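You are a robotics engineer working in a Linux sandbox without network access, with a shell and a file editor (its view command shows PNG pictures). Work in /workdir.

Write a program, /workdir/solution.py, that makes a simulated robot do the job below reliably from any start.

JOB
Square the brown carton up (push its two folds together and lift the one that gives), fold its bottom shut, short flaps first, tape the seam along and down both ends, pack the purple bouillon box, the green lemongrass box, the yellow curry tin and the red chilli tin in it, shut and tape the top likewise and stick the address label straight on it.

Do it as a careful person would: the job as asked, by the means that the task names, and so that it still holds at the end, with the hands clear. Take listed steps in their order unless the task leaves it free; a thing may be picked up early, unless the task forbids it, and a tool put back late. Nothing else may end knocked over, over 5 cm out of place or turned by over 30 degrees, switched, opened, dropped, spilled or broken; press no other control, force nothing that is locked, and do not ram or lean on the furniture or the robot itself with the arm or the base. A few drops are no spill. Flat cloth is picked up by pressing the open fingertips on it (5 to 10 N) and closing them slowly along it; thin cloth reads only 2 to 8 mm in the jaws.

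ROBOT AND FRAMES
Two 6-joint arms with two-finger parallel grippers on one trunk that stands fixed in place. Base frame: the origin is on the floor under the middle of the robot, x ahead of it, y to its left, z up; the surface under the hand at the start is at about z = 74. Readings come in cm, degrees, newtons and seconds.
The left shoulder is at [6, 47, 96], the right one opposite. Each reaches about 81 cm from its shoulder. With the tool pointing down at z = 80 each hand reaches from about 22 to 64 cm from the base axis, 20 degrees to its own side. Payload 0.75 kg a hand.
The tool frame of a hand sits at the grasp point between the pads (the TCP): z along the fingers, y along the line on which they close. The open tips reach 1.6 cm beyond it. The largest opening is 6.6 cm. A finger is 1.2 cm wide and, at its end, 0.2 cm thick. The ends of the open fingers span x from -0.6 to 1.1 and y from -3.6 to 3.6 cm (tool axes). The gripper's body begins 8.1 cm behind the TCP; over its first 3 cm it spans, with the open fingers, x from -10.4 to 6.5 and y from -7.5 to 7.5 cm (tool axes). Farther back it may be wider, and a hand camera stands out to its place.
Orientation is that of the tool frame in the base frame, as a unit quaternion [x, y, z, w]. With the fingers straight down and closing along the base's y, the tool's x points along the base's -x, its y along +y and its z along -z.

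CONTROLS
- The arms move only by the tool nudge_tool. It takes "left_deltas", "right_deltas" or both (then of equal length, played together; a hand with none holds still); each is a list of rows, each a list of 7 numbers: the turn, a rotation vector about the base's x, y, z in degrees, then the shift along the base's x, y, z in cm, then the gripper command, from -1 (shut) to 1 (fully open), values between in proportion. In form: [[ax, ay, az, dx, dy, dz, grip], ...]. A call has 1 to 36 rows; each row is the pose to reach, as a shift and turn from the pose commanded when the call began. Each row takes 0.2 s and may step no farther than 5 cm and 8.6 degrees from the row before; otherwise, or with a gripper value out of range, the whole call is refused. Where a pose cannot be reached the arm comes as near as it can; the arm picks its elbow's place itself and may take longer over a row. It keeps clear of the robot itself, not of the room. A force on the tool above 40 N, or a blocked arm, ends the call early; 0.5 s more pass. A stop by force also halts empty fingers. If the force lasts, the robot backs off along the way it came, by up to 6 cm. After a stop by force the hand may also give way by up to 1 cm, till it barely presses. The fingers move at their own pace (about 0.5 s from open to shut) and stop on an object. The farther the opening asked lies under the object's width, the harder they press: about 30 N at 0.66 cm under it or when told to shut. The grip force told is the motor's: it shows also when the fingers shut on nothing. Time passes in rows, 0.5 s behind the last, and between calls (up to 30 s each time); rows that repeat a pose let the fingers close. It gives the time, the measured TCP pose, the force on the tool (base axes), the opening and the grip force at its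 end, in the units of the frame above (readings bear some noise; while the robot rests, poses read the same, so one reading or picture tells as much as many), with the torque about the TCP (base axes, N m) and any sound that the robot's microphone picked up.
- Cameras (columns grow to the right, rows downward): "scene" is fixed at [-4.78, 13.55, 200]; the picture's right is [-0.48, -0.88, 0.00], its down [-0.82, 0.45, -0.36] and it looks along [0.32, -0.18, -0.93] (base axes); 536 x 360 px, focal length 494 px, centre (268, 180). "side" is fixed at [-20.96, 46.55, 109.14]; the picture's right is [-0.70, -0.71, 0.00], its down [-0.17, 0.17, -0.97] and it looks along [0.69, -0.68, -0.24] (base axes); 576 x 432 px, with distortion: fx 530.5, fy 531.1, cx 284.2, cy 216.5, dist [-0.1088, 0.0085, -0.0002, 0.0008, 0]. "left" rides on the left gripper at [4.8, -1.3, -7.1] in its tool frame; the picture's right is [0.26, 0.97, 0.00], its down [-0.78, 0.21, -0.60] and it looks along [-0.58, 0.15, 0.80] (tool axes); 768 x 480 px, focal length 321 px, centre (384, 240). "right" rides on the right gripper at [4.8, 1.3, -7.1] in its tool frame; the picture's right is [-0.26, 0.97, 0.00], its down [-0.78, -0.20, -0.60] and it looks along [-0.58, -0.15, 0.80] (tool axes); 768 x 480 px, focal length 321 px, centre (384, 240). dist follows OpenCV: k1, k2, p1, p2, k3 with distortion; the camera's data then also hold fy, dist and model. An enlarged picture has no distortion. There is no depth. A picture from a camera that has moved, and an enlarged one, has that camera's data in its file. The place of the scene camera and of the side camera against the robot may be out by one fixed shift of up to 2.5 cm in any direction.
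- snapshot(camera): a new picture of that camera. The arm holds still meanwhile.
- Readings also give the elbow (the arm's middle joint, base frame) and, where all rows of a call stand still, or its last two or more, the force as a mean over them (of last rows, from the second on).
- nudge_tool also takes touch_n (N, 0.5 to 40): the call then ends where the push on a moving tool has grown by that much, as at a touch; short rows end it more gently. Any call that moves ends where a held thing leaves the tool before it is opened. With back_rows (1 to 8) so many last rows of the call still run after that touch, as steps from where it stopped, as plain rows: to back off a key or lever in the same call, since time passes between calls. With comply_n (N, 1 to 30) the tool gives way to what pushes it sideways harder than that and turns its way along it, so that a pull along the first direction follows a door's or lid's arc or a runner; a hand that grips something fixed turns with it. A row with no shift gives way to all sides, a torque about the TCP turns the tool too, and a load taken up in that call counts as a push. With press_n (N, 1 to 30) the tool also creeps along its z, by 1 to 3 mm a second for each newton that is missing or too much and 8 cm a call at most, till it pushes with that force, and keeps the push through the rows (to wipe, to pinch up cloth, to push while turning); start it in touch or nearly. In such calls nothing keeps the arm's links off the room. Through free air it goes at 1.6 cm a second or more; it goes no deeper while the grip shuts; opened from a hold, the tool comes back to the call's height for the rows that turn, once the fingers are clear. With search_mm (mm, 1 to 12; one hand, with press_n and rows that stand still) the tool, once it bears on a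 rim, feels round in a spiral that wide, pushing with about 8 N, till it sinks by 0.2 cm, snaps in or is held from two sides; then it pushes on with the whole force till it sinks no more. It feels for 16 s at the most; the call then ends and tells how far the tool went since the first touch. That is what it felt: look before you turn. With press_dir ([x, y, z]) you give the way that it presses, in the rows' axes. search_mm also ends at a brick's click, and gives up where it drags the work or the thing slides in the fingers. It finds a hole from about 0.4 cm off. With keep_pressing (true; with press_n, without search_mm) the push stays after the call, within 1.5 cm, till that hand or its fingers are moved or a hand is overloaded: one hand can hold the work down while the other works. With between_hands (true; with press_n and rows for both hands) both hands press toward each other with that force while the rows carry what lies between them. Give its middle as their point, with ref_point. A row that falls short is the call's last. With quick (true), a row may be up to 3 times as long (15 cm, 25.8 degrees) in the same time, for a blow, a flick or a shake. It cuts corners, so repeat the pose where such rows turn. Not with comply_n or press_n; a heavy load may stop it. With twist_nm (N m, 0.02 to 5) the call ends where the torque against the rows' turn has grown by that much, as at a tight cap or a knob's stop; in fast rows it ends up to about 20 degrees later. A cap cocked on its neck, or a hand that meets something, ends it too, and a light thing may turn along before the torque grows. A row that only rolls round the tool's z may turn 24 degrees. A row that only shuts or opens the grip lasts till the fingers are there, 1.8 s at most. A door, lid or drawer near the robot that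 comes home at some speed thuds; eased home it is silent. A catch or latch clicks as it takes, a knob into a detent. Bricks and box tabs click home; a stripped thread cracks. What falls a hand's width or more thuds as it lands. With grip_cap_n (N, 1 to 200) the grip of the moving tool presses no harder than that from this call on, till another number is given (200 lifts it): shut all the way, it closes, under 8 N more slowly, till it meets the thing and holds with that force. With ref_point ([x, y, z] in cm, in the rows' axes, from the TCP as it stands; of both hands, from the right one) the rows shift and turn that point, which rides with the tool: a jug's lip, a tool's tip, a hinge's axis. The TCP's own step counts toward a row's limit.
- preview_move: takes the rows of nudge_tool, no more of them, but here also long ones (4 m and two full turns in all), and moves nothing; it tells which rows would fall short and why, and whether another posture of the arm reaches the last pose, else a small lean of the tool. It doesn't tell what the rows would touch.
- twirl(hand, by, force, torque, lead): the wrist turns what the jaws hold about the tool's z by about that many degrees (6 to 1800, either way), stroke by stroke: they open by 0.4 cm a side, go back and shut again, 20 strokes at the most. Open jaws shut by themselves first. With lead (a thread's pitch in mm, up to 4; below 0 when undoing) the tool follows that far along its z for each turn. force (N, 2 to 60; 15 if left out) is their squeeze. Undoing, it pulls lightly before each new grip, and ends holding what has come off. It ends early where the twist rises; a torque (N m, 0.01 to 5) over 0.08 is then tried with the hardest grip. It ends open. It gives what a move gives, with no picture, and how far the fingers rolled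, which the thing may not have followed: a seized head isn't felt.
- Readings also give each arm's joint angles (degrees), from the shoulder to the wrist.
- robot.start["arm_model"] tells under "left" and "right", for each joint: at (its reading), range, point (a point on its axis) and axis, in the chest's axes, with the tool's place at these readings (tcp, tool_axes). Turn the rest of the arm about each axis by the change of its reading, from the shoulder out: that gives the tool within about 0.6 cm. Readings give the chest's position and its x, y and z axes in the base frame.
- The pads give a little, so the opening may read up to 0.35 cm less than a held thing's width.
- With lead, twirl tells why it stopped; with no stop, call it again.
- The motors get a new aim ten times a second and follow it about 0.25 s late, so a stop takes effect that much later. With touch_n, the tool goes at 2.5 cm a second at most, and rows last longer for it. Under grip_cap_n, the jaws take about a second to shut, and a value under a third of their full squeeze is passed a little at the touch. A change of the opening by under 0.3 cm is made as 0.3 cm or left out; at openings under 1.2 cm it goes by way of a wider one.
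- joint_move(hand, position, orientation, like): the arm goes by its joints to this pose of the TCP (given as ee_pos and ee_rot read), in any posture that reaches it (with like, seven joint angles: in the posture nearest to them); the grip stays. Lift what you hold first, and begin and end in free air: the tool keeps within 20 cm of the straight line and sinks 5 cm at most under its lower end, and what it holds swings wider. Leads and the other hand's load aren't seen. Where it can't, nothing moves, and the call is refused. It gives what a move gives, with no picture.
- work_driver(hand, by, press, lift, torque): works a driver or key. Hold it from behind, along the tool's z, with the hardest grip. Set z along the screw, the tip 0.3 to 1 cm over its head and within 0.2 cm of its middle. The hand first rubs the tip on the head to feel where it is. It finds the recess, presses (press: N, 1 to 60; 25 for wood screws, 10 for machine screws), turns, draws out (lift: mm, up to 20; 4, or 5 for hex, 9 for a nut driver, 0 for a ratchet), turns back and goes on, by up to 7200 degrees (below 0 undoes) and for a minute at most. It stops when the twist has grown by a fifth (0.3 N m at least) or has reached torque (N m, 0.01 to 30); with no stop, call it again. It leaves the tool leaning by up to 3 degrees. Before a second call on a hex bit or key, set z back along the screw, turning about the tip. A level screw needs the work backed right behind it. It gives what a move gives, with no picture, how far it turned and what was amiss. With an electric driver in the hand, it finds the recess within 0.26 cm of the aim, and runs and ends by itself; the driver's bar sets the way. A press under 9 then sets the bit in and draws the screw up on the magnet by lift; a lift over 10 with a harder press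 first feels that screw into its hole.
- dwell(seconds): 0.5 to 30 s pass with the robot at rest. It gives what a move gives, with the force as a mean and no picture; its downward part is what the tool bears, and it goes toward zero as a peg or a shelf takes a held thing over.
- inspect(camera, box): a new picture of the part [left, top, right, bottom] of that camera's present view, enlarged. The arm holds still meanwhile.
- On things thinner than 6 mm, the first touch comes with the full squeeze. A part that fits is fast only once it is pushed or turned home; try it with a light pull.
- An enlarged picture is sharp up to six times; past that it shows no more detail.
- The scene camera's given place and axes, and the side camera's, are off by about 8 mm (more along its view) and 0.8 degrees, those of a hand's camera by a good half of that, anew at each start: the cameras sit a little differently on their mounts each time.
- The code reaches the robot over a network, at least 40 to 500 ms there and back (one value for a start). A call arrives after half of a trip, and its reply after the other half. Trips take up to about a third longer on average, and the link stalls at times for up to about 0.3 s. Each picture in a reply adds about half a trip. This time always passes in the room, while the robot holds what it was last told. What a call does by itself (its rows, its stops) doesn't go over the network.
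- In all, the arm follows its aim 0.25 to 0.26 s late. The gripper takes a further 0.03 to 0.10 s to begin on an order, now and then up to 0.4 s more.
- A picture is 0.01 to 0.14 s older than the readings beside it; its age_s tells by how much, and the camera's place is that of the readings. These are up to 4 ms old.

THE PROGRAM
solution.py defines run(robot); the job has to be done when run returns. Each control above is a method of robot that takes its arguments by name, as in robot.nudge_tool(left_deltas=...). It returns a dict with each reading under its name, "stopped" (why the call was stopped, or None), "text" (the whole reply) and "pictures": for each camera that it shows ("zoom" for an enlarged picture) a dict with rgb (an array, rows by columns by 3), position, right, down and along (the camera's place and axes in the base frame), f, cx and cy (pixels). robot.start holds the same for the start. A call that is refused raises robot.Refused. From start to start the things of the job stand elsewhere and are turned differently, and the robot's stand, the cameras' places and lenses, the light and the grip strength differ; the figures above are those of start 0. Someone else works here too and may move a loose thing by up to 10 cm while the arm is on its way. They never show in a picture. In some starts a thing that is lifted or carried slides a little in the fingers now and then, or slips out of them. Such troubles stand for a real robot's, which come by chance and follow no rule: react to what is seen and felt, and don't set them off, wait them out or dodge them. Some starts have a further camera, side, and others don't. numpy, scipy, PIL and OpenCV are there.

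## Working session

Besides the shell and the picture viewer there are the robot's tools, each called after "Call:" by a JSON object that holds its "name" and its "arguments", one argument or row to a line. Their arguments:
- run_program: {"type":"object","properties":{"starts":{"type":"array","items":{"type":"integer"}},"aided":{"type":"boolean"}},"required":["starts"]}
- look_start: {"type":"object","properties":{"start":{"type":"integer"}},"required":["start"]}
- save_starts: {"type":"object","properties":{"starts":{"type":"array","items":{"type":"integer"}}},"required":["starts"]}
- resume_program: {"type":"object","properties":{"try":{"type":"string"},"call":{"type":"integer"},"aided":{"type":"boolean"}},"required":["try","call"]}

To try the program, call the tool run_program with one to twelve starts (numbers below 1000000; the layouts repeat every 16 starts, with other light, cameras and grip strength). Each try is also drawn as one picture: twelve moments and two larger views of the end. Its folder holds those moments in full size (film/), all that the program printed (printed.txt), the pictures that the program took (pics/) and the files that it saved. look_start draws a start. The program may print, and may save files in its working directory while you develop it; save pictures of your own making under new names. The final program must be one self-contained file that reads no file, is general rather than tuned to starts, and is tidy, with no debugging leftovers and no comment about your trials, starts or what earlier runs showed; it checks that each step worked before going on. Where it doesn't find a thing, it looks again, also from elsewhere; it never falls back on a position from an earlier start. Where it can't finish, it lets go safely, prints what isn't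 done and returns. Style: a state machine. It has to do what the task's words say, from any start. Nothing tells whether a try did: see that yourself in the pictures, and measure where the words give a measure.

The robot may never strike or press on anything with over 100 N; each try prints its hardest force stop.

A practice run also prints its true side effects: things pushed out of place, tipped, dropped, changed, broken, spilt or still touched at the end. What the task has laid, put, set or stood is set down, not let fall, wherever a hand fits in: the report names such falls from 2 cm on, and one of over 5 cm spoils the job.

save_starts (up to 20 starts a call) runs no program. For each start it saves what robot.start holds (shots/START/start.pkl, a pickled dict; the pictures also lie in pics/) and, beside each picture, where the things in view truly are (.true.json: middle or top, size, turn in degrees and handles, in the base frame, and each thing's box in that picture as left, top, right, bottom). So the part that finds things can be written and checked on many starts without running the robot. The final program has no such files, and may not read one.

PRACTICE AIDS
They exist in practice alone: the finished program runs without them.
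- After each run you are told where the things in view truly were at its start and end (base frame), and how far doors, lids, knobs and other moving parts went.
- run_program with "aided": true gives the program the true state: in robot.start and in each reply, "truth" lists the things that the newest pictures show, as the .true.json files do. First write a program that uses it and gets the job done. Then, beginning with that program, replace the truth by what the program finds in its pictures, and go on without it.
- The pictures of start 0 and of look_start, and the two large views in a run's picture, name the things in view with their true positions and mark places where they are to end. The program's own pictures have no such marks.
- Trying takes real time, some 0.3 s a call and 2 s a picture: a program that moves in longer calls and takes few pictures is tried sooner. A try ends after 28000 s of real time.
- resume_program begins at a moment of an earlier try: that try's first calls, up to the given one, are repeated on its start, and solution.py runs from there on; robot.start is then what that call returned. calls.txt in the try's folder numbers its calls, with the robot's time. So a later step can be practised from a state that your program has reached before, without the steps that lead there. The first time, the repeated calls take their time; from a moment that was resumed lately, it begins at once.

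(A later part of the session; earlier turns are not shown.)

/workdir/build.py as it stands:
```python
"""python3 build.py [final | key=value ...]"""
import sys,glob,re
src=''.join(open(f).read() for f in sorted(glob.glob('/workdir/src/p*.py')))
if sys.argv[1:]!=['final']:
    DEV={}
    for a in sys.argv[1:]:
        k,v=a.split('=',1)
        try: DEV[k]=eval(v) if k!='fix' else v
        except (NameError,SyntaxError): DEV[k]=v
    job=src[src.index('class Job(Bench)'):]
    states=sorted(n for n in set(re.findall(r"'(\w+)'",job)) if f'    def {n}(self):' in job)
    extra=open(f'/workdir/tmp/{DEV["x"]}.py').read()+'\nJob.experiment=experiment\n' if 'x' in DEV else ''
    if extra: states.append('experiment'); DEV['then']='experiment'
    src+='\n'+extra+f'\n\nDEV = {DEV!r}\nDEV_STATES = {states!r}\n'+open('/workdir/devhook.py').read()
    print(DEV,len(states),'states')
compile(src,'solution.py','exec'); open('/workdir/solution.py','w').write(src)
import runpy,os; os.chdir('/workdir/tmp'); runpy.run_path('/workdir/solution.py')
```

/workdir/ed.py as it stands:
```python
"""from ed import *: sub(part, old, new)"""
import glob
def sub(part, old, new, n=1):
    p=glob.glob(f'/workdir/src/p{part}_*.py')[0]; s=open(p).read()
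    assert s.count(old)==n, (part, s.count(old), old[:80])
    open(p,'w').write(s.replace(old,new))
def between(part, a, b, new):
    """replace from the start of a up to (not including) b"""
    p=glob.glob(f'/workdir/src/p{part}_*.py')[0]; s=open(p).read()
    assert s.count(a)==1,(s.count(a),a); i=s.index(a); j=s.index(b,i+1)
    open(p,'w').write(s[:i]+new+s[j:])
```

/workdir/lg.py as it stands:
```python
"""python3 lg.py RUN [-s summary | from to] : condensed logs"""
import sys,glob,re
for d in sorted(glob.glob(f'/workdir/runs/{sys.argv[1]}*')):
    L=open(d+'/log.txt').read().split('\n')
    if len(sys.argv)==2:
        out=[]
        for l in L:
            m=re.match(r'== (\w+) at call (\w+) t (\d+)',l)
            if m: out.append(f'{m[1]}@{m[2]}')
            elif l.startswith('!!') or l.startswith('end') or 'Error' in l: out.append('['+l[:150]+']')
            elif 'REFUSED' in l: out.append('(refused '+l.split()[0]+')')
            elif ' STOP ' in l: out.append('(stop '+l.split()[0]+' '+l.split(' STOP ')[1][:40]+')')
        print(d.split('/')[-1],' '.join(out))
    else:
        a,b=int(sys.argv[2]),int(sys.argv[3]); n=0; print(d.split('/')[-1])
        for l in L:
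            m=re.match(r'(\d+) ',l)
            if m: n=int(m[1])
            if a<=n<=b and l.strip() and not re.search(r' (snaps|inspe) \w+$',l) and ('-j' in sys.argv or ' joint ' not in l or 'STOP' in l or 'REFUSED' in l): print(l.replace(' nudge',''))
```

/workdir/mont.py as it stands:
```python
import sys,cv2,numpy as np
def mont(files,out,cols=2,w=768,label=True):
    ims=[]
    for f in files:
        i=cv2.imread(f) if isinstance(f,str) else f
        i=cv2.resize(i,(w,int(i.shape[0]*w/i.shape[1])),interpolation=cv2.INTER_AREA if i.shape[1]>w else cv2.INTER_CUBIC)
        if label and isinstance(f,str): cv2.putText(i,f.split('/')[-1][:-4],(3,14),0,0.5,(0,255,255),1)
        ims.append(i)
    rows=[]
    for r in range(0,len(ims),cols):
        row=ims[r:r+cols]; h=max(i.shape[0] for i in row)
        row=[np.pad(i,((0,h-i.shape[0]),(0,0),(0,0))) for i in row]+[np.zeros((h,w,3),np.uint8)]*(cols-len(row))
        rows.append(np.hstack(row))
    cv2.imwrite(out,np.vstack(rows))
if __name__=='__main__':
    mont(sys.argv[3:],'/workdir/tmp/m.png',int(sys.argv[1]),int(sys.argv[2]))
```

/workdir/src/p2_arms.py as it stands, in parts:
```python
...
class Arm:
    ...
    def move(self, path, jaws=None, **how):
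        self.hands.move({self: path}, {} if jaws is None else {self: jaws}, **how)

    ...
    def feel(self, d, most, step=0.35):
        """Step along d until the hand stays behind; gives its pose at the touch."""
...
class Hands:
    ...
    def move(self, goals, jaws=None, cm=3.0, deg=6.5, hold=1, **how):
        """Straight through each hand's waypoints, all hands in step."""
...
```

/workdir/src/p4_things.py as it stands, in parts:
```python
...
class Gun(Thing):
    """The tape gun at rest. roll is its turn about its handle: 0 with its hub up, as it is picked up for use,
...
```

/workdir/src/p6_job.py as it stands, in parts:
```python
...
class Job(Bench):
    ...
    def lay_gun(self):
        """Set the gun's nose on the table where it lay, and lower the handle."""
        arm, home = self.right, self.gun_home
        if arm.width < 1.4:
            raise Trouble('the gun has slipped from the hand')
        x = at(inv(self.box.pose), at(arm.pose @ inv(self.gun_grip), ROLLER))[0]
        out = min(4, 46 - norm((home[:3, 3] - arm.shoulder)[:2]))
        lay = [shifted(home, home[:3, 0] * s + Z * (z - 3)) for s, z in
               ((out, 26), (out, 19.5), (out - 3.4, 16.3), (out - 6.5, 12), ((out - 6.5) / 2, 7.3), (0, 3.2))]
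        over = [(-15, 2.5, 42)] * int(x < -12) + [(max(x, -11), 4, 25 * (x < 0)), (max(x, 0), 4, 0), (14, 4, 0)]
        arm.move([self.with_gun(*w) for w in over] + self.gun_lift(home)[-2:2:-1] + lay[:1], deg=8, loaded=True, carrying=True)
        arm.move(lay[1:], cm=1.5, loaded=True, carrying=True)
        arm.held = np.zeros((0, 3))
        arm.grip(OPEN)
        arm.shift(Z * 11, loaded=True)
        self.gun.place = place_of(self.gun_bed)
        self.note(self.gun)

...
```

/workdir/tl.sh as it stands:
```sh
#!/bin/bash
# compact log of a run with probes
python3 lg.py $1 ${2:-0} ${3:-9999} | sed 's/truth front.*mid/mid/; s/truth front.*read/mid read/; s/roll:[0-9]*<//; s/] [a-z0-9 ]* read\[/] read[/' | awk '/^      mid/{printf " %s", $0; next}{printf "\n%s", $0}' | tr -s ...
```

```bash
cd /workdir && ./tl.sh 164_start1039 650 730 190 | grep -v 'sd 0\.[345]' | cut -c1-190 | head -70; ./tl.sh 164_start1082 700 718 190; ./tl.sh 164_start1082 299 308 190
```

```text
164_start1039
650 911s tape:1986 R8 tip[24.1 4 102.8] lag[0.2 -0.1 1 ] a2 F[-0 -12 -6] w2.31 M[1 45 10]
651 913s tape:1988 L6 tip[45.8 -1.1 89 ] lag[-0 -0.3 0.4] a0 F[0 -2 -4] w6.55
== return_gun at call 651 t 913 cpu 29
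654 924s lay_gun:2008<return_gun:2019 R36 tip[44.1 -45.8 115.2] lag[-0.1 -0.1 0.2] a1 F[-4 1 -9] w2.16
655 926s lay_gun:2008<return_gun:2019 R28 tip[44 -47.3 115.2] lag[-3 -3.5 -16.8] a115 F[-6 -0 -6] w0.00 | heard: thud STOP stopped in row 5 (right hand): the held thing left the tool; the co
 return_gun:2019 lay_gun:2008 move:330 move:446 play:427
 truth front[46. -7.9 79.2] yaw -41.0 tilt 90 r95
!! return_gun: stopped in row 5 (right hand): the held thing left the tool; the commanded pose is now the measured one
659 927s clear:1399<let_go:1414 R2 tip[43.9 -47.3 115.7] lag[0.1 -0 -0.5] a1 F[6 0 4] w2.50
660 928s clear:1399<let_go:1414 L2 tip[33.7 69.7 105.3] lag[0 0 0] a0 F[2 4 0] w6.55
== find_gun at call 661 t 930 cpu 29
 fit 663_127 red share 0.67 n 70 x[37. -56.9 115.7] sd 0.12 | tin [39.1, -16.8, 79.9] -119.0 t0 | gun [36.6, -56.2, 76.7] 113.0 t175
 fit 664_128 red share 0.43 n 24 x[38.3 -56.8 97. ] sd 0.20 | tin [39.1, -16.8, 79.9] -119.0 t0 | gun [36.6, -56.2, 76.7] 113.0 t175
 fit 665_129 card share 0.90 n 199 x[41.8 -14.5 -41. 92.4 90. 90. 90. 90. 90. 90. 89.9 90. ] sd 0.04
 truth front[46. -7.9 79.2] yaw -41.0 tilt 90 
666 934s drag_gun:2118<find_gun:2038 R1 tip[32.6 -69.7 105.1] lag[0.1 -0.1 -0.2] a0 F[4 -3 -1] w2.99
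668 937s drag_gun:2120<find_gun:2038 R5 tip[36.2 -53.2 80.8] lag[-0 0.1 -0 ] a0 F[1 -1 4] w2.99
669 938s drag_gun:2122<find_gun:2038 R2 tip[36.1 -53.2 80.4] lag[0.1 0.1 0 ] a0 F[2 -1 4] w2.99
670 939s drag_gun:2122<find_gun:2038 R2 tip[36.3 -53.1 80.3] lag[-0.1 -0 -0.2] a0 F[1 0 7] w3.02
671 940s drag_gun:2122<find_gun:2038 R2 tip[36.5 -52.8 80.1] lag[-0.3 -0.3 -0.4] a1 F[2 3 13] w3.04
672 943s drag_gun:2123<find_gun:2038 R13 tip[34.9 -42.6 80.2] lag[-0.5 0.2 -0.8] a2 F[-1 -3 6] w2.94
673 945s drag_gun:2124<find_gun:2038 R4 tip[34.6 -42.2 88.8] lag[-0.3 -0.1 -0.4] a1 F[0 -0 -5] w2.99
== find_gun at call 673 t 945 cpu 31
 fit 676_130 red share 0.63 n 64 x[34.6 -47.2 106.9] sd 0.11 | tin [39.1, -16.8, 79.9] -119.0 t0
 fit 678_132 card share 0.88 n 205 x[41.8 -14.5 -41. 92.2 90. 90. 90. 90. 90. 90. 89.9 90. ] sd 0.03
 truth front[46. -7.9 79.2] yaw -41.0 tilt 90 
679 950s rescue_gun:2082<find_gun:2038 R1 tip[32.5 -69.6 104.6] lag[0 0 -0.4] a1 F[4 -3 4] w4.99
 fit 683_133 red share 0.51 n 42 x[34.6 -47.2 102.4] sd 0.61 | tin [39.1, -16.8, 79.9] -119.0 t0 | gun [34.2, -46.5, 76.7] 104.0 t176
 fit 683_134 red share 0.00 n 0 x[35.1 -47.4 112.9] sd 0.85 | tin [39.1, -16.8, 79.9] -119.0 t0 | gun [34.2, -46.5, 76.7] 104.0 t176
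 fit 683_135 red share 0.49 n 41 x[34.6 -46.9 102.3] sd 0.61 | tin [39.1, -16.8, 79.9] -119.0 t0 | gun [34.2, -46.5, 76.7] 104.0 t176
 fit 684_136 red share 0.31 n 57 x[34.4 -47.2 104.8] sd 0.12 | tin [39.1, -16.8, 79.9] -119.0 t0 | gun [34.2, -46.5, 76.7] 104.0 t176
 fit 684_137 red share 0.33 n 58 x[34.4 -47.2 105. ] sd 0.11 | tin [39.1, -16.8, 79.9] -119.0 t0 | gun [34.2, -46.5, 76.7] 104.0 t176
 fit 684_138 red share 0.39 n 73 x[34.3 -47.1 103.5] sd 0.12 | tin [39.1, -16.8, 79.9] -119.0 t0 | gun [34.2, -46.5, 76.7] 104.0 t176
 find_gun:2038 rescue_gun:2084 sight:1180
 truth front[46. -7.9 79.2] yaw -41.0 tilt 90 
!! find_gun: the tape gun is not where it was
688 957s clear:1399<let_go:1414 R2 tip[34.8 -54 81.9] lag[-0 -0 0] a0 F[3 0 -4] w6.60
689 959s clear:1402<let_go:1414 R8 tip[34.5 -52.7 92.1] lag[-0 -0 -0.4] a1 F[0 -0 -5] w6.60
690 960s clear:1399<let_go:1414 L2 tip[33.6 69.5 105.4] lag[0 0 -0] a0 F[3 3 0] w6.55
== find_gun at call 691 t 962 cpu 34
 fit 693_139 red share 0.64 n 65 x[34.6 -47.2 106.9] sd 0.11 | tin [39.1, -16.8, 79.9] -119.0 t0
 fit 695_141 card share 0.88 n 200 x[41.8 -14.5 -41. 92.2 90. 90. 90. 90. 90. 90. 89.9 90. ] sd 0.04
 truth front[46. -7.9 79.2] yaw -41.0 tilt 90 
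696 966s rescue_gun:2082<find_gun:2038 R1 tip[32.4 -69.5 104.5] lag[0 -0 -0.4] a1 F[2 -2 2] w4.99
 fit 700_142 red share 0.54 n 44 x[34.6 -47.2 102.5] sd 0.61 | tin [39.1, -16.8, 79.9] -119.0 t0 | gun [34.2, -46.5, 76.7] 104.0 t176
 fit 700_143 red share 0.00 n 0 x[35.1 -47.3 112.9] sd 0.85 | tin [39.1, -16.8, 79.9] -119.0 t0 | gun [34.2, -46.5, 76.7] 104.0 t176
 fit 700_144 red share 0.49 n 41 x[34.6 -46.9 102.4] sd 0.61 | tin [39.1, -16.8, 79.9] -119.0 t0 | gun [34.2, -46.5, 76.7] 104.0 t176
 fit 701_145 red share 0.38 n 69 x[34.4 -47.1 104.5] sd 0.12 | tin [39.1, -16.8, 79.9] -119.0 t0 | gun [34.2, -46.5, 76.7] 104.0 t176
702 973s rescue_gun:2087<find_gun:2038 R7 tip[35 -56.4 75.4] lag[-0.1 0 -0 ] a0 F[-5 1 3] w4.99
703 974s rescue_gun:2088<find_gun:2038 R2 tip[35.2 -56.4 75.4] lag[-0.3 0.1 -0 ] a0 F[-3 1 -1] w2.18
704 982s rescue_gun:2097<find_gun:2038 R36 tip[44.2 -49.2 115.2] lag[-0.2 0.2 0.2] a0 F[0 -1 -4] w2.16
705 986s rescue_gun:2097<find_gun:2038 R15 tip[53.2 -48.3 100.5] lag[0.3 0 0.7] a1 F[2 0 -0] w2.18
706 992s rescue_gun:2099<find_gun:2038 R28 tip[33.7 -52.6 75.6] lag[-0.1 0.1 -0.1] a0 F[-8 1 4] w2.18
707 994s rescue_gun:2099<find_gun:2038 R2 tip[33.7 -52.6 75.6] lag[-0.1 0.1 -0.1] a0 F[-1 -1 -0] w4.97
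708 996s rescue_gun:2100<find_gun:2038 R5 tip[33.7 -52.7 87 ] lag[-0.2 0.2 -0.5] a1 F[0 -1 -5] w4.97
== find_gun at call 708 t 996 cpu 36
 fit 711_146 red share 0.55 n 63 x[44.1 -51.9 9.5] sd 0.12 | tin [39.1, -16.8, 79.9] -119.0 t0
 fit 712_147 red share 0.38 n 33 x[26.3 -51.4 -181.2] sd 0.18 | tin [39.1, -16.8, 79.9] -119.0 t0
 fit 713_148 card share 0.90 n 206 x[41.8 -14.5 -40.9 92.3 90. 90. 90. 90. 90. 90. 89.9 90. ] sd 0.03
 truth front[46. -7.9 79.2] yaw -41.0 tilt 90 
714 1002s rescue_gun:2082<find_gun:2038 R1 tip[32.5 -69.5 104.5] lag[0 0.1 -0.4] a1 F[4 -4 3] w4.97
 fit 718_149 red share 0.89 n 51 x[44. -51.8 10.9] sd 0.19 | tin [39.1, -16.8, 79.9] -119.0 t0 | gun [43.3, -51.2, 76.7] 12.0 t175
719 1009s rescue_gun:2087<find_gun:2038 R7 tip[30.5 -52.7 75.4] lag[0 0.1 -0.1] a0 F[2 -1 4] w4.97
720 1011s rescue_gun:2088<find_gun:2038 R2 tip[30.5 -52.7 75.3] lag[0.1 0.1 -0 ] a0 F[-0 0 5] w2.18
721 1018s rescue_gun:2097<find_gun:2038 R36 tip[44.1 -49.2 115.2] lag[-0.2 0.2 0.2] a1 F[-10 1 -12] w2.16
722 1024s rescue_gun:2097<find_gun:2038 R26 tip[51.8 -50.3 105.7] lag[0.2 0.2 0.2] a1 F[10 -0 -2] w2.18
723 1031s rescue_gun:2099<find_gun:2038 R32 tip[28.6 -51.5 75.8] lag[-0.3 0.1 -0.3] a1 F[0 -1 8] w2.18
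724 1034s rescue_gun:2099<find_gun:2038 R2 tip[28.6 -51.4 75.8] lag[-0.3 0 -0.2] a1 F[1 0 0] w4.97

164_start1082
700 1217s tape:1978 R2 tip[22.2 4 93.8] lag[1.6 -0 1.4] a3 F[-5 13 -8] w2.20 M[-29 95 -34] | heard: rip
701 1218s tape:1978 R3 tip[20.3 6.1 94.3] lag[0.4 -0 0.9] a1 F[1 -11 -4] w2.20 M[2 42 22]
702 1222s tape:1981 R14 tip[24.6 2.2 96.6] lag[1.3 -0.3 0.9] a2 F[-3 13 -6] w2.20 M[-9 44 -10]
703 1224s tape:1981 R6 tip[26.2 1 98 ] lag[1.3 -0.4 0.9] a2 F[-3 13 -6] w2.20 M[-4 48 -4] | heard: snap
704 1226s tape:1986 R8 tip[23.3 3.6 103.8] lag[0.2 -0 0.9] a1 F[1 -10 -6] w2.20 M[10 35 19]
705 1229s tape:1988 L6 tip[46.9 -0.6 89.2] lag[-0 -0 0.1] a0 F[1 -1 -5] w6.61
== return_gun at call 705 t 1229 cpu 39
708 1241s lay_gun:2008<return_gun:2019 R36 tip[44 -49.4 115.1] lag[-0.1 -0.1 0.3] a1 F[1 0 -4] w2.17
709 1247s lay_gun:2008<return_gun:2019 R24 tip[38.6 -53.6 98.3] lag[0.2 0.1 0.1] a1 F[9 -2 -1] w2.17
710 1252s lay_gun:2009<return_gun:2019 R21 tip[35.8 -54.5 77.1] lag[-0.9 0.3 -1.5] a2 F[1 1 1] w2.17 STOP stopped in row 21 (right hand): the force on the tool passed its limit at 40 N (the 
 return_gun:2019 lay_gun:2009 move:330 move:446 play:427 mid[ 43.1 -13.8 79.2] 
!! return_gun: stopped in row 21 (right hand): the force on the tool passed its limit at 40 N (the readings are from after the stop); the commanded pose is now the measured one
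714 1255s clear:1399<let_go:1414 R2 tip[35.8 -54.5 77.2] lag[-0.1 0 -0.1] a0 F[2 -0 -4] w4.65
715 1258s clear:1402<let_go:1414 R8 tip[36.1 -54.6 87.7] lag[-0.4 0.1 -0.6] a2 F[0 -0 -4] w4.65
716 1259s clear:1399<let_go:1414 L2 tip[33.2 69.1 104.8] lag[0 0.1 -0 ] a0 F[4 2 1] w6.61
== find_gun at call 717 t 1262 cpu 40


164_start1082
299 525s tape:1986 R8 tip[21.4 3.8 110.8] lag[0.3 -0.2 1 ] a2 F[1 -13 -9] w2.20 M[4 49 18]
300 528s tape:1988 L6 tip[44.6 -1 96.6] lag[-0.1 -0 0.1] a0 F[0 -1 -4] w6.61
== return_gun at call 300 t 528 cpu 19
303 540s lay_gun:2008<return_gun:2019 R36 tip[44 -49.4 114.8] lag[-0.1 -0.1 0.6] a1 F[6 0 -1] w2.17
304 545s lay_gun:2008<return_gun:2019 R24 tip[37.5 -53.5 97.9] lag[0.3 -0 0.5] a1 F[9 -2 -1] w2.17
305 550s lay_gun:2009<return_gun:2019 R21 tip[33.9 -54.2 75.6] lag[-0.1 0.1 -0 ] a0 F[-6 0 3] w2.17
306 552s lay_gun:2011<return_gun:2019 R2 tip[34.2 -54.2 75.6] lag[-0.3 0.1 0 ] a1 F[-3 1 2] w6.58
307 554s lay_gun:2012<return_gun:2019 R5 tip[34 -54.2 86.7] lag[-0.2 0 -0.1] a0 F[0 0 -5] w6.58
== find_gun at call 307 t 554 cpu 19
```

```bash
cd /workdir && python3 mont.py 3 520 runs/164_start1039/f*_trouble_scene.jpg runs/164_start1039/f*_trouble_right.jpg runs/164_start1082/f*_trouble_scene.jpg runs/164_start1082/f*_trouble_right.jpg runs/164_start1129/f112_045_0.jpg runs/164_start1129/f105_041_0.jpg
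```

```text
(no output)
```

View /workdir/tmp/m.png

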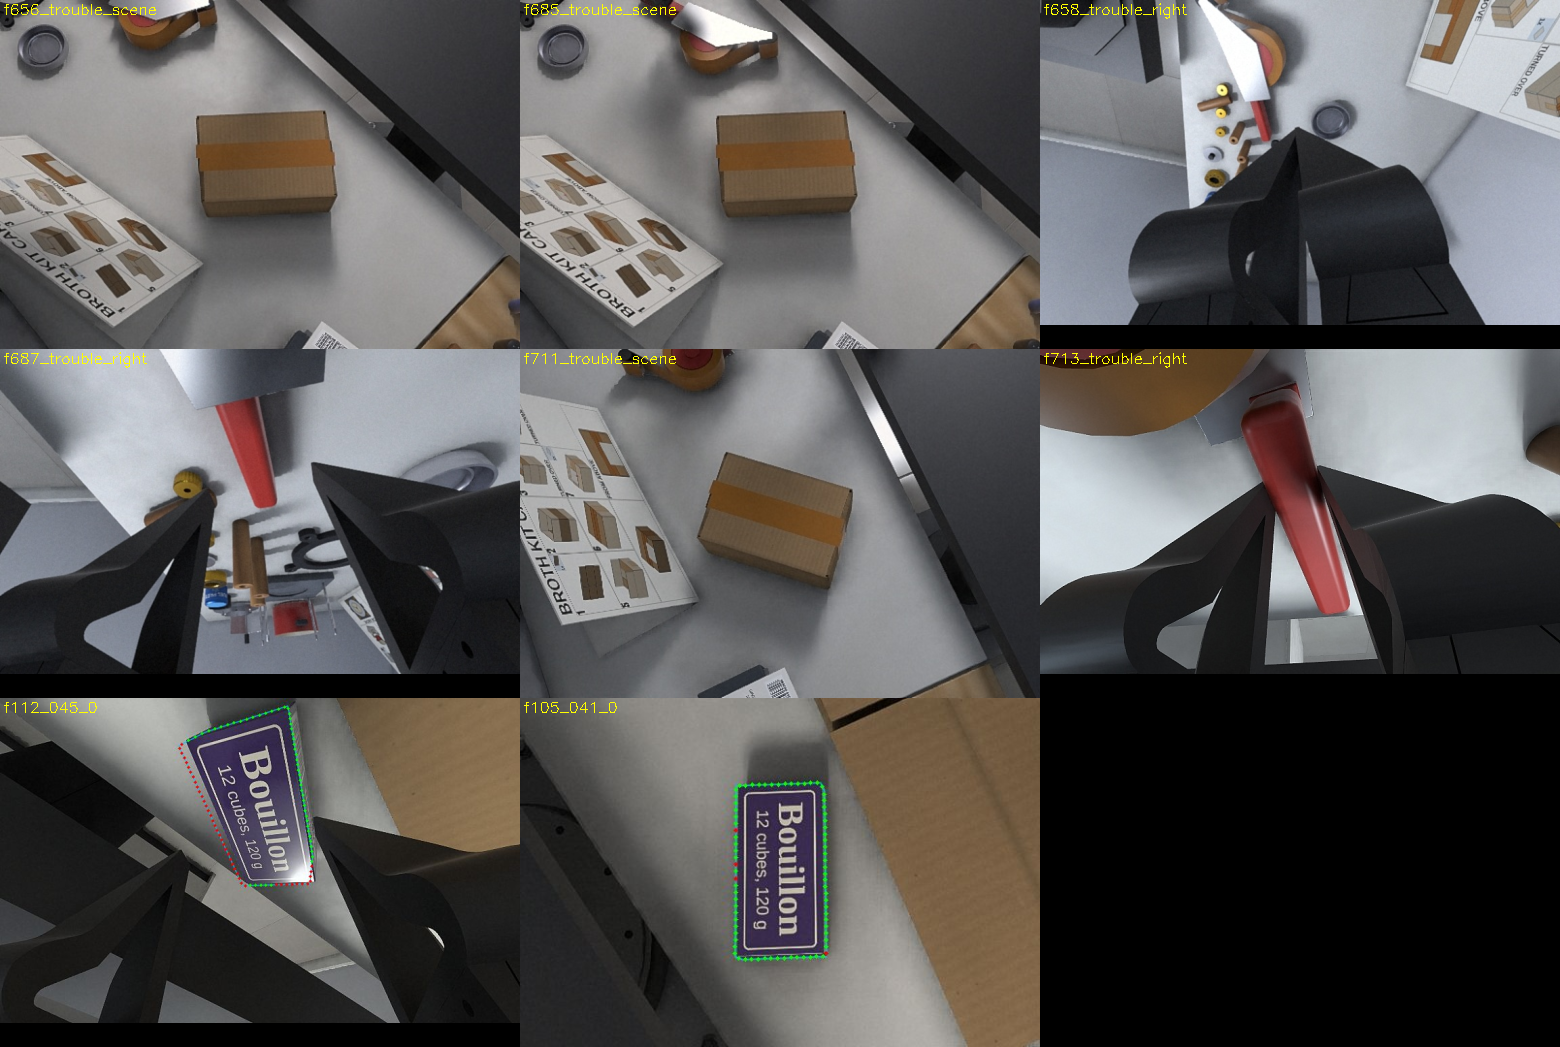

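```bash
cd /workdir && python3 - <<'EOF'
from ed import *
sub(6,'''((out - 6.5) / 2, 7.3), (0, 3.2))]''','''((out - 6.5) / 2, 7.3), (0, 5))]''')
sub(6,'''        arm.move(lay[1:], cm=1.5, loaded=True, carrying=True)
        arm.held = np.zeros((0, 3))
''','''        arm.move(lay[1:], cm=1.5, loaded=True, carrying=True)
        arm.feel(-Z, 3.2)
        arm.held, arm.goal = np.zeros((0, 3)), arm.pose
''')
sub(6,'''"""Set the gun's nose on the table where it lay, and lower the handle."""''','''"""Set the gun's nose on the table where it lay, and lower the handle until the table takes it."""''')
EOF
python3 build.py
```

```text
{} 20 states
```

Call:
{"name": "run_program", "arguments": {
  "starts": [173,174,175,176,177,178,179,181,183,184,185,189],
  "aided": true
}}

```text
start 173: the program ran to its end; ended at 1128 s after 822 calls; force stops 0; side effects: none; picture: runs/165_start173/film.png
truly, at the start (base frame, cm): brown carton middle [42.7, -23.6, 74.2], turned -82.0 degrees; purple bouillon box middle [33.8, -0.9, 75.6], turned 157.0 degrees; brown carton inside top [38.3, -24.2, 81.8], turned -82.0 degrees; green lemongrass box middle [32.9, 10.7, 75.7], turned -48.0 degrees; yellow curry tin middle [44.5, -6.1, 75.9], turned -116.0 degrees; red chilli tin middle [52.9, 10.4, 75.8], turned -53.0 degrees; address label middle [61.4, 6.8, 81.5], turned -93.0 degrees; blue toothpick holder middle [31.2, 23.5, 76.9], turned -90.0 degrees; black pepper shaker middle [38.4, 26.5, 76.8], turned -90.0 degrees; brown carton left bottom flap middle [33.8, -21.4, 74.8], turned to 0.0 degrees (shut 90.0, open 0.0); brown carton front bottom flap middle [33.9, -24.9, 74.2], turned to 0.0 degrees (shut 90.0, open 0.0); brown carton left wall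 middle [42.2, -20.1, 74.8], turned to 2.0 degrees (shut 90.0, open 0.0); brown carton back bottom flap middle [36.1, -39.7, 75.1], turned to 0.0 degrees (shut 90.0, open 0.0); brown carton back wall middle [44.9, -38.4, 75.1], turned to 178.0 degrees (shut 90.0, open 0.0); small sherry glass middle [31.2, 30.5, 76.8], turned -90.0 degrees; brown carton left top flap middle [50.6, -18.9, 74.8], turned to 0.0 degrees (shut 90.0, open 0.0)
truly, at the end (base frame, cm): brown carton middle [47.4, -8.3, 79.2], turned -41.0 degrees; purple bouillon box middle [45.0, -11.2, 76.3], turned 139.0 degrees; brown carton inside top [42.4, -14.1, 74.8], turned -41.0 degrees; green lemongrass box middle [41.1, -17.7, 76.4], turned -39.0 degrees; yellow curry tin middle [45.2, -11.0, 79.8], turned 41.0 degrees; red chilli tin middle [40.2, -16.6, 79.9], turned 34.0 degrees; address label middle [44.9, -12.3, 84.6], turned -131.0 degrees; wooden leg middle [41.1, -73.2, 78.0], turned -90.0 degrees; wooden leg middle [41.1, -78.8, 78.0], turned -90.0 degrees; thumb nut middle [34.1, -71.3, 74.6], turned -90.0 degrees; thumb nut middle [34.1, -76.9, 74.6], turned -90.0 degrees; wooden leg middle [41.1, -84.4, 78.0], turned -90.0 degrees; thumb nut middle [34.1, -82.5, 74.6], turned -90.0 degrees; wooden leg middle [41.1, -90.0, 78.0], turned -90.0 degrees; green dip pot middle [31.2, 47.2, 75.8], turned -90.0 degrees; snuffer lid middle [32.1, -90.4, 75.1], turned -90.0 degrees
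truly, parts that move: brown carton left bottom flap turns from 90 (shut) to 0 (open) degrees: 0 at the start, 0 to 151.1 on the way, 89.7 at the end; brown carton front bottom flap turns from 90 (shut) to 0 (open) degrees: 0 at the start, -1.6 to 90.3 on the way, 90 at the end; brown carton left wall turns from 90 (shut) to 0 (open) degrees: 2 at the start, 2 to 135 on the way, 89.1 at the end; brown carton back bottom flap turns from 90 (shut) to 0 (open) degrees: 0 at the start, -26.2 to 90.4 on the way, 90 at the end; brown carton back wall turns from 90 (shut) to 0 (open) degrees: 178 at the start, 45 to 178 on the way, 90.9 at the end; brown carton left top flap turns from 90 (shut) to 0 (open) degrees: 0 at the start, 0 to 154.2 on the way, 93.8 at the end; brown carton right bottom flap turns from 90 (shut) to 0 (open) degrees: -0 at the start, -0.7 to 154.3 on the way, 89.7 at the end; brown carton front top flap turns from 90 (shut) to 0 (open) degrees: 0 at the start, -52.4 to 90.6 on the way, 90.5 at the end
The carton is packed, taped and labelled.

start 174: the program ran to its end; ended at 1319 s after 805 calls; force stops 0; side effects: none; picture: runs/165_start174/film.png
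truly, at the start (base frame, cm): brown carton middle [45.7, -15.0, 74.2], turned -107.0 degrees; purple bouillon box middle [33.1, 17.8, 75.6], turned -164.0 degrees; brown carton inside top [41.4, -13.7, 81.8], turned -107.0 degrees; green lemongrass box middle [38.8, 5.1, 75.7], turned -9.0 degrees; yellow curry tin middle [50.1, 3.6, 75.9], turned 94.0 degrees; red chilli tin middle [54.8, 19.6, 75.8], turned -161.0 degrees; address label middle [59.1, 6.7, 81.5], turned -92.0 degrees; brown carton left bottom flap middle [38.6, -9.2, 74.8], turned to 0.0 degrees (shut 90.0, open 0.0); brown carton front bottom flap middle [37.2, -12.4, 74.2], turned to 0.0 degrees (shut 90.0, open 0.0); brown carton left wall middle [46.7, -11.6, 74.8], turned to 2.0 degrees (shut 90.0, open 0.0); brown carton back bottom flap middle [32.9, -26.8, 75.1], turned to 0.0 degrees (shut 90.0, open 0.0); blue toothpick holder middle [31.2, 33.5, 76.9], turned -90.0 degrees; brown carton right bottom flap middle [32.3, -30.3, 74.4], turned to -0.0 degrees (shut 90.0, open 0.0); brown carton back wall middle [41.4, -29.3, 75.1], turned to 178.0 degrees (shut 90.0, open 0.0); black pepper shaker middle [38.4, 36.5, 76.8], turned -90.0 degrees; brown carton left top flap middle [54.9, -14.0, 74.8], turned to 0.0 degrees (shut 90.0, open 0.0)
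truly, at the end (base frame, cm): brown carton middle [45.3, -7.1, 79.2], turned -46.0 degrees; purple bouillon box middle [42.4, -9.3, 76.3], turned -44.0 degrees; brown carton inside top [39.9, -12.5, 74.8], turned -46.0 degrees; green lemongrass box middle [37.2, -14.7, 76.4], turned 136.0 degrees; yellow curry tin middle [43.2, -10.0, 79.8], turned 28.0 degrees; red chilli tin middle [38.0, -14.9, 79.9], turned 92.0 degrees; address label middle [43.0, -10.9, 84.5], turned -134.0 degrees; wooden leg middle [41.1, -68.8, 78.0], turned -90.0 degrees; wooden leg middle [41.1, -74.4, 78.0], turned -90.0 degrees; wooden leg middle [41.1, -63.2, 78.0], turned -90.0 degrees; wooden leg middle [41.1, -80.0, 78.0], turned -90.0 degrees; thumb nut middle [34.1, -66.9, 74.6], turned -90.0 degrees; thumb nut middle [34.1, -72.5, 74.6], turned -90.0 degrees; thumb nut middle [34.1, -61.3, 74.6], turned -90.0 degrees; snuffer lid middle [32.1, -80.4, 75.1], turned -90.0 degrees; broth cup lid middle [38.4, 53.0, 75.4], turned -90.0 degrees
truly, parts that move: brown carton left bottom flap turns from 90 (shut) to 0 (open) degrees: 0 at the start, 0 to 147.1 on the way, 89.7 at the end; brown carton front bottom flap turns from 90 (shut) to 0 (open) degrees: 0 at the start, -0.6 to 90.3 on the way, 90 at the end; brown carton left wall turns from 90 (shut) to 0 (open) degrees: 2 at the start, 2 to 135 on the way, 87.5 at the end; brown carton back bottom flap turns from 90 (shut) to 0 (open) degrees: 0 at the start, -25.3 to 90.4 on the way, 90 at the end; brown carton right bottom flap turns from 90 (shut) to 0 (open) degrees: -0 at the start, -0.4 to 156.1 on the way, 89.7 at the end; brown carton back wall turns from 90 (shut) to 0 (open) degrees: 178 at the start, 45 to 178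 on the way, 92.5 at the end; brown carton left top flap turns from 90 (shut) to 0 (open) degrees: 0 at the start, -0.1 to 139 on the way, 90 at the end; brown carton front top flap turns from 90 (shut) to 0 (open) degrees: 0 at the start, -54 to 90.4 on the way, 90.3 at the end
The carton is packed, taped and labelled.

start 175: the program ran to its end; ended at 298 s after 207 calls; force stops 0; side effects: none; picture: runs/165_start175/film.png
truly, at the start (base frame, cm): brown carton middle [45.5, -8.9, 74.2], turned -102.0 degrees; purple bouillon box middle [31.0, 7.4, 75.6], turned 2.0 degrees; brown carton inside top [41.2, -8.0, 81.8], turned -102.0 degrees; green lemongrass box middle [35.3, 17.6, 75.7], turned 170.0 degrees; yellow curry tin middle [47.6, 11.3, 75.9], turned 104.0 degrees; red chilli tin middle [47.9, 21.3, 75.8], turned 159.0 degrees; address label middle [58.3, 16.7, 81.5], turned -80.0 degrees; brown carton front bottom flap middle [36.8, -7.2, 74.2], turned to 0.0 degrees (shut 90.0, open 0.0); brown carton left bottom flap middle [37.9, -3.8, 74.8], turned to 0.0 degrees (shut 90.0, open 0.0); brown carton back bottom flap middle [33.8, -21.8, 75.1], turned to 0.0 degrees (shut 90.0, open 0.0); brown carton left wall middle [46.2, -5.5, 74.8], turned to 2.0 degrees (shut 90.0, open 0.0); brown carton right bottom flap middle [33.5, -25.4, 74.4], turned to -0.0 degrees (shut 90.0, open 0.0); brown carton back wall middle [42.5, -23.6, 75.1], turned to 178.0 degrees (shut 90.0, open 0.0); blue toothpick holder middle [26.2, 33.5, 76.9], turned -90.0 degrees; brown carton left top flap middle [54.5, -7.2, 74.8], turned to 0.0 degrees (shut 90.0, open 0.0); brown carton front top flap middle [54.2, -10.7, 74.2], turned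 to 0.0 degrees (shut 90.0, open 0.0)
truly, at the end (base frame, cm): brown carton middle [33.2, -19.7, 86.6], turned -45.0 degrees; purple bouillon box middle [31.0, 7.4, 75.6], turned 2.0 degrees; brown carton inside top [38.6, -14.2, 91.1], turned -45.0 degrees; green lemongrass box middle [35.3, 17.6, 75.7], turned 170.0 degrees; yellow curry tin middle [47.6, 11.3, 75.9], turned 104.0 degrees; red chilli tin middle [47.9, 21.3, 75.8], turned 159.0 degrees; address label middle [58.3, 16.7, 81.5], turned -80.0 degrees; white salt shaker middle [33.4, 44.0, 76.8], turned -90.0 degrees; small sherry glass middle [26.2, 40.5, 76.8], turned -90.0 degrees; guest tray middle [50.1, 49.7, 75.2], turned -90.0 degrees; black pepper shaker middle [33.4, 36.5, 76.8], turned -90.0 degrees
truly, parts that move: brown carton front bottom flap turns from 90 (shut) to 0 (open) degrees: 0 at the start, 0 to 0 on the way, 0 at the end; brown carton left bottom flap turns from 90 (shut) to 0 (open) degrees: 0 at the start, 0 to 0.7 on the way, 0.7 at the end; brown carton back bottom flap turns from 90 (shut) to 0 (open) degrees: 0 at the start, -27.6 to 0.3 on the way, -9.4 at the end; brown carton left wall turns from 90 (shut) to 0 (open) degrees: 2 at the start, 2 to 135 on the way, 88.6 at the end; brown carton right bottom flap turns from 90 (shut) to 0 (open) degrees: -0 at the start, -0.1 to 1 on the way, 0.9 at the end; brown carton back wall turns from 90 (shut) to 0 (open) degrees: 178 at the start, 45 to 178 on the way, 91.4 at the end; brown carton left top flap turns from 90 (shut) to 0 (open) degrees: 0 at the start, -0.3 to 0 on the way, -0.3 at the end; brown carton front top flap turns from 90 (shut) to 0 (open) degrees: 0 at the start, 0 to 0.9 on the way, 0.9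 at the end
short_flaps: stopped in row 1 (right hand): the arm was blocked; the commanded pose is now the measured one
short_flaps: stopped in row 1 (right hand): the arm was blocked; the commanded pose is now the measured one
short_flaps: stopped in row 1 (right hand): the arm was blocked; the commanded pose is now the measured one
short_flaps: stopped in row 1 (right hand): the arm was blocked; the commanded pose is now the measured one
short_flaps: stopped in row 1 (right hand): the arm was blocked; the commanded pose is now the measured one
short_flaps: stopped in row 1 (right hand): the arm was blocked; the commanded pose is now the measured one
while letting go: stopped in row 2 (right hand): the arm was blocked; the commanded pose is now the measured one
Not done: fold its bottom, tape its bottom, pack the goods, fold its top, tape its top, stick the label on.

start 176: the program ran to its end; ended at 1311 s after 869 calls; force stops 0; side effects: none; picture: runs/165_start176/film.png
truly, at the start (base frame, cm): brown carton middle [40.5, -16.9, 74.2], turned -94.0 degrees; purple bouillon box middle [26.2, 4.3, 75.6], turned 63.0 degrees; brown carton inside top [36.1, -16.6, 81.8], turned -94.0 degrees; green lemongrass box middle [30.8, 15.3, 75.7], turned -166.0 degrees; yellow curry tin middle [44.7, 1.9, 75.9], turned -104.0 degrees; red chilli tin middle [35.7, 1.9, 75.8], turned -130.0 degrees; address label middle [54.2, 8.5, 81.5], turned -88.0 degrees; brown carton left bottom flap middle [32.4, -12.8, 74.8], turned to 0.0 degrees (shut 90.0, open 0.0); label feeder middle [56.8, 8.5, 77.7], turned -88.0 degrees; brown carton left wall middle [40.8, -13.4, 74.8], turned to 2.0 degrees (shut 90.0, open 0.0); brown carton front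 bottom flap middle [31.7, -16.2, 74.2], turned to 0.0 degrees (shut 90.0, open 0.0); blue toothpick holder middle [26.2, 28.5, 76.9], turned -90.0 degrees; brown carton back bottom flap middle [30.5, -31.2, 75.1], turned to 0.0 degrees (shut 90.0, open 0.0); black pepper shaker middle [33.4, 31.5, 76.8], turned -90.0 degrees; brown carton left top flap middle [49.3, -14.1, 74.8], turned to 0.0 degrees (shut 90.0, open 0.0); brown carton back wall middle [39.4, -31.9, 75.1], turned to 178.0 degrees (shut 90.0, open 0.0)
truly, at the end (base frame, cm): brown carton middle [48.0, -8.3, 79.2], turned -44.0 degrees; purple bouillon box middle [45.8, -11.8, 76.3], turned -39.0 degrees; brown carton inside top [42.6, -13.8, 74.8], turned -44.0 degrees; green lemongrass box middle [40.3, -16.8, 76.4], turned -44.0 degrees; yellow curry tin middle [46.4, -10.7, 79.8], turned 153.0 degrees; red chilli tin middle [40.7, -16.6, 79.9], turned -177.0 degrees; address label middle [45.7, -12.3, 84.5], turned -134.0 degrees; wooden leg middle [36.1, -68.2, 78.0], turned -90.0 degrees; wooden leg middle [36.1, -73.8, 78.0], turned -90.0 degrees; wooden leg middle [36.1, -79.4, 78.0], turned -90.0 degrees; thumb nut middle [29.1, -66.3, 74.6], turned -90.0 degrees; thumb nut middle [29.1, -71.9, 74.6], turned -90.0 degrees; wooden leg middle [36.1, -85.0, 78.0], turned -90.0 degrees; thumb nut middle [29.1, -77.5, 74.6], turned -90.0 degrees; green dip pot middle [26.2, 52.2, 75.8], turned -90.0 degrees; snuffer lid middle [27.1, -85.4, 75.1], turned -90.0 degrees
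truly, parts that move: brown carton left bottom flap turns from 90 (shut) to 0 (open) degrees: 0 at the start, 0 to 152.4 on the way, 89.7 at the end; brown carton left wall turns from 90 (shut) to 0 (open) degrees: 2 at the start, 2 to 135 on the way, 87.5 at the end; brown carton front bottom flap turns from 90 (shut) to 0 (open) degrees: 0 at the start, -1.5 to 90.4 on the way, 90 at the end; brown carton back bottom flap turns from 90 (shut) to 0 (open) degrees: 0 at the start, -28.2 to 90.5 on the way, 90 at the end; brown carton left top flap turns from 90 (shut) to 0 (open) degrees: 0 at the start, 0 to 152.4 on the way, 91.6 at the end; brown carton back wall turns from 90 (shut) to 0 (open) degrees: 178 at the start, 45 to 178 on the way, 92.5 at the end; brown carton front top flap turns from 90 (shut) to 0 (open) degrees: 0 at the start, -52.8 to 90.4 on the way, 90.4 at the end; brown carton back top flap turns from 90 (shut) to 0 (open) degrees: 0 at the start, -52.9 to 90.5 on the way, 90.4 at the end
Not done: put the gun back.

start 177: the program ran to its end; ended at 1033 s after 735 calls; force stops 0; side effects: none; picture: runs/165_start177/film.png
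truly, at the start (base frame, cm): brown carton middle [32.5, -17.5, 74.2], turned -98.0 degrees; purple bouillon box middle [30.4, 2.6, 75.6], turned 13.0 degrees; brown carton inside top [28.1, -16.9, 81.8], turned -98.0 degrees; green lemongrass box middle [33.7, 12.2, 75.7], turned -3.0 degrees; yellow curry tin middle [43.0, 2.7, 75.9], turned -91.0 degrees; red chilli tin middle [45.0, 14.2, 75.8], turned 139.0 degrees; address label middle [57.8, 9.5, 81.5], turned -85.0 degrees; brown carton left top flap middle [41.4, -15.1, 74.8], turned to 0.0 degrees (shut 90.0, open 0.0); brown carton left wall middle [33.0, -14.0, 74.8], turned to 2.0 degrees (shut 90.0, open 0.0); brown carton front top flap middle [41.3, -18.7, 74.2], turned to 0.0 degrees (shut 90.0, open 0.0); brown carton back wall middle [30.5, -32.3, 75.1], turned to 178.0 degrees (shut 90.0, open 0.0); brown carton back top flap middle [39.3, -33.5, 75.1], turned to 0.0 degrees (shut 90.0, open 0.0); brown carton left bottom flap middle [24.6, -12.8, 74.8], turned to 0.0 degrees (shut 90.0, open 0.0); brown carton front bottom flap middle [23.7, -16.2, 74.2], turned to 0.0 degrees (shut 90.0, open 0.0); brown carton right top flap middle [38.4, -36.9, 74.4], turned to -0.0 degrees (shut 90.0, open 0.0); brown carton right wall middle [30.0, -35.8, 74.4], turned to 2.0 degrees (shut 90.0, open 0.0)
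truly, at the end (base frame, cm): brown carton middle [46.6, -8.2, 79.2], turned -42.0 degrees; purple bouillon box middle [45.4, -11.3, 76.3], turned -47.0 degrees; brown carton inside top [41.5, -13.9, 74.8], turned -42.0 degrees; green lemongrass box middle [39.6, -16.4, 76.4], turned -41.0 degrees; yellow curry tin middle [45.2, -10.8, 79.8], turned 41.0 degrees; red chilli tin middle [39.1, -16.9, 79.9], turned -141.0 degrees; address label middle [43.8, -12.0, 84.5], turned -132.0 degrees; wooden leg middle [36.1, -68.2, 78.0], turned -90.0 degrees; wooden leg middle [36.1, -73.8, 78.0], turned -90.0 degrees; wooden leg middle [36.1, -79.4, 78.0], turned -90.0 degrees; thumb nut middle [29.1, -66.3, 74.6], turned -90.0 degrees; thumb nut middle [29.1, -71.9, 74.6], turned -90.0 degrees; wooden leg middle [36.1, -85.0, 78.0], turned -90.0 degrees; thumb nut middle [29.1, -77.5, 74.6], turned -90.0 degrees; green dip pot middle [26.2, 52.2, 75.8], turned -90.0 degrees; steel drip dish middle [49.6, -68.5, 75.0], turned -90.0 degrees
truly, parts that move: brown carton left top flap turns from 90 (shut) to 0 (open) degrees: 0 at the start, 0 to 156.6 on the way, 94 at the end; brown carton left wall turns from 90 (shut) to 0 (open) degrees: 2 at the start, 2 to 135 on the way, 87.5 at the end; brown carton front top flap turns from 90 (shut) to 0 (open) degrees: 0 at the start, -53 to 90.4 on the way, 90.4 at the end; brown carton back wall turns from 90 (shut) to 0 (open) degrees: 178 at the start, 45 to 178 on the way, 92.5 at the end; brown carton back top flap turns from 90 (shut) to 0 (open) degrees: 0 at the start, -53.5 to 90.4 on the way, 90.3 at the end; brown carton left bottom flap turns from 90 (shut) to 0 (open) degrees: 0 at the start, 0 to 152.4 on the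 way, 89.7 at the end; brown carton front bottom flap turns from 90 (shut) to 0 (open) degrees: 0 at the start, -0.1 to 90.4 on the way, 90 at the end; brown carton right top flap turns from 90 (shut) to 0 (open) degrees: -0 at the start, -0.7 to 157.4 on the way, 94.8 at the end
The carton is packed, taped and labelled.

start 178: the program ran to its end; ended at 996 s after 753 calls; force stops 0; side effects: none; picture: runs/165_start178/film.png
truly, at the start (base frame, cm): brown carton middle [41.9, -12.8, 74.2], turned -96.0 degrees; purple bouillon box middle [27.1, 11.5, 75.6], turned -2.0 degrees; brown carton inside top [37.4, -12.4, 81.8], turned -96.0 degrees; green lemongrass box middle [29.8, 23.0, 75.7], turned 155.0 degrees; yellow curry tin middle [44.5, 10.6, 75.9], turned -79.0 degrees; red chilli tin middle [46.4, 19.6, 75.8], turned -160.0 degrees; address label middle [55.1, 8.5, 81.5], turned -84.0 degrees; brown carton front bottom flap middle [33.1, -11.9, 74.2], turned to 0.0 degrees (shut 90.0, open 0.0); brown carton left bottom flap middle [33.8, -8.4, 74.8], turned to 0.0 degrees (shut 90.0, open 0.0); brown carton back bottom flap middle [31.4, -26.8, 75.1], turned to 0.0 degrees (shut 90.0, open 0.0); brown carton left wall middle [42.3, -9.4, 74.8], turned to 2.0 degrees (shut 90.0, open 0.0); brown carton back wall middle [40.2, -27.7, 75.1], turned to 178.0 degrees (shut 90.0, open 0.0); brown carton right bottom flap middle [31.4, -30.3, 74.4], turned to -0.0 degrees (shut 90.0, open 0.0); brown carton left top flap middle [50.7, -10.3, 74.8], turned to 0.0 degrees (shut 90.0, open 0.0); brown carton front top flap middle [50.7, -13.8, 74.2], turned to 0.0 degrees (shut 90.0, open 0.0); brown carton back top flap middle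 [49.0, -28.7, 75.1], turned to 0.0 degrees (shut 90.0, open 0.0)
truly, at the end (base frame, cm): brown carton middle [45.9, -7.8, 79.2], turned -44.0 degrees; purple bouillon box middle [43.9, -10.4, 76.3], turned 130.0 degrees; brown carton inside top [40.5, -13.3, 74.8], turned -44.0 degrees; green lemongrass box middle [38.4, -16.0, 76.4], turned 137.0 degrees; yellow curry tin middle [43.0, -11.0, 79.8], turned 20.0 degrees; red chilli tin middle [38.3, -16.8, 79.9], turned 90.0 degrees; address label middle [43.2, -12.0, 84.5], turned -133.0 degrees; wooden leg middle [36.1, -68.8, 78.0], turned -90.0 degrees; wooden leg middle [36.1, -74.4, 78.0], turned -90.0 degrees; wooden leg middle [36.1, -63.2, 78.0], turned -90.0 degrees; wooden leg middle [36.1, -80.0, 78.0], turned -90.0 degrees; thumb nut middle [29.1, -66.9, 74.6], turned -90.0 degrees; thumb nut middle [29.1, -72.5, 74.6], turned -90.0 degrees; thumb nut middle [29.1, -61.3, 74.6], turned -90.0 degrees; snuffer lid middle [27.1, -80.4, 75.1], turned -90.0 degrees; thumb nut middle [35.6, -85.7, 74.6], turned -90.0 degrees
truly, parts that move: brown carton front bottom flap turns from 90 (shut) to 0 (open) degrees: 0 at the start, -1.5 to 90.4 on the way, 90 at the end; brown carton left bottom flap turns from 90 (shut) to 0 (open) degrees: 0 at the start, 0 to 155.1 on the way, 89.7 at the end; brown carton back bottom flap turns from 90 (shut) to 0 (open) degrees: 0 at the start, -29.6 to 90.5 on the way, 90 at the end; brown carton left wall turns from 90 (shut) to 0 (open) degrees: 2 at the start, 2 to 135 on the way, 87.5 at the end; brown carton back wall turns from 90 (shut) to 0 (open) degrees: 178 at the start, 45 to 178 on the way, 92.5 at the end; brown carton right bottom flap turns from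 90 (shut) to 0 (open) degrees: -0 at the start, -0.1 to 157 on the way, 89.7 at the end; brown carton left top flap turns from 90 (shut) to 0 (open) degrees: 0 at the start, 0 to 157.2 on the way, 94.2 at the end; brown carton front top flap turns from 90 (shut) to 0 (open) degrees: 0 at the start, -52.5 to 90.5 on the way, 90.4 at the end
pack: the purple bouillon box is not where it was
pack: stopped in row 4 (right hand): the held thing left the tool; the commanded pose is now the measured one
The carton is packed, taped and labelled.

start 179: the program ran to its end; ended at 1055 s after 801 calls; force stops 0; side effects: none; picture: runs/165_start179/film.png
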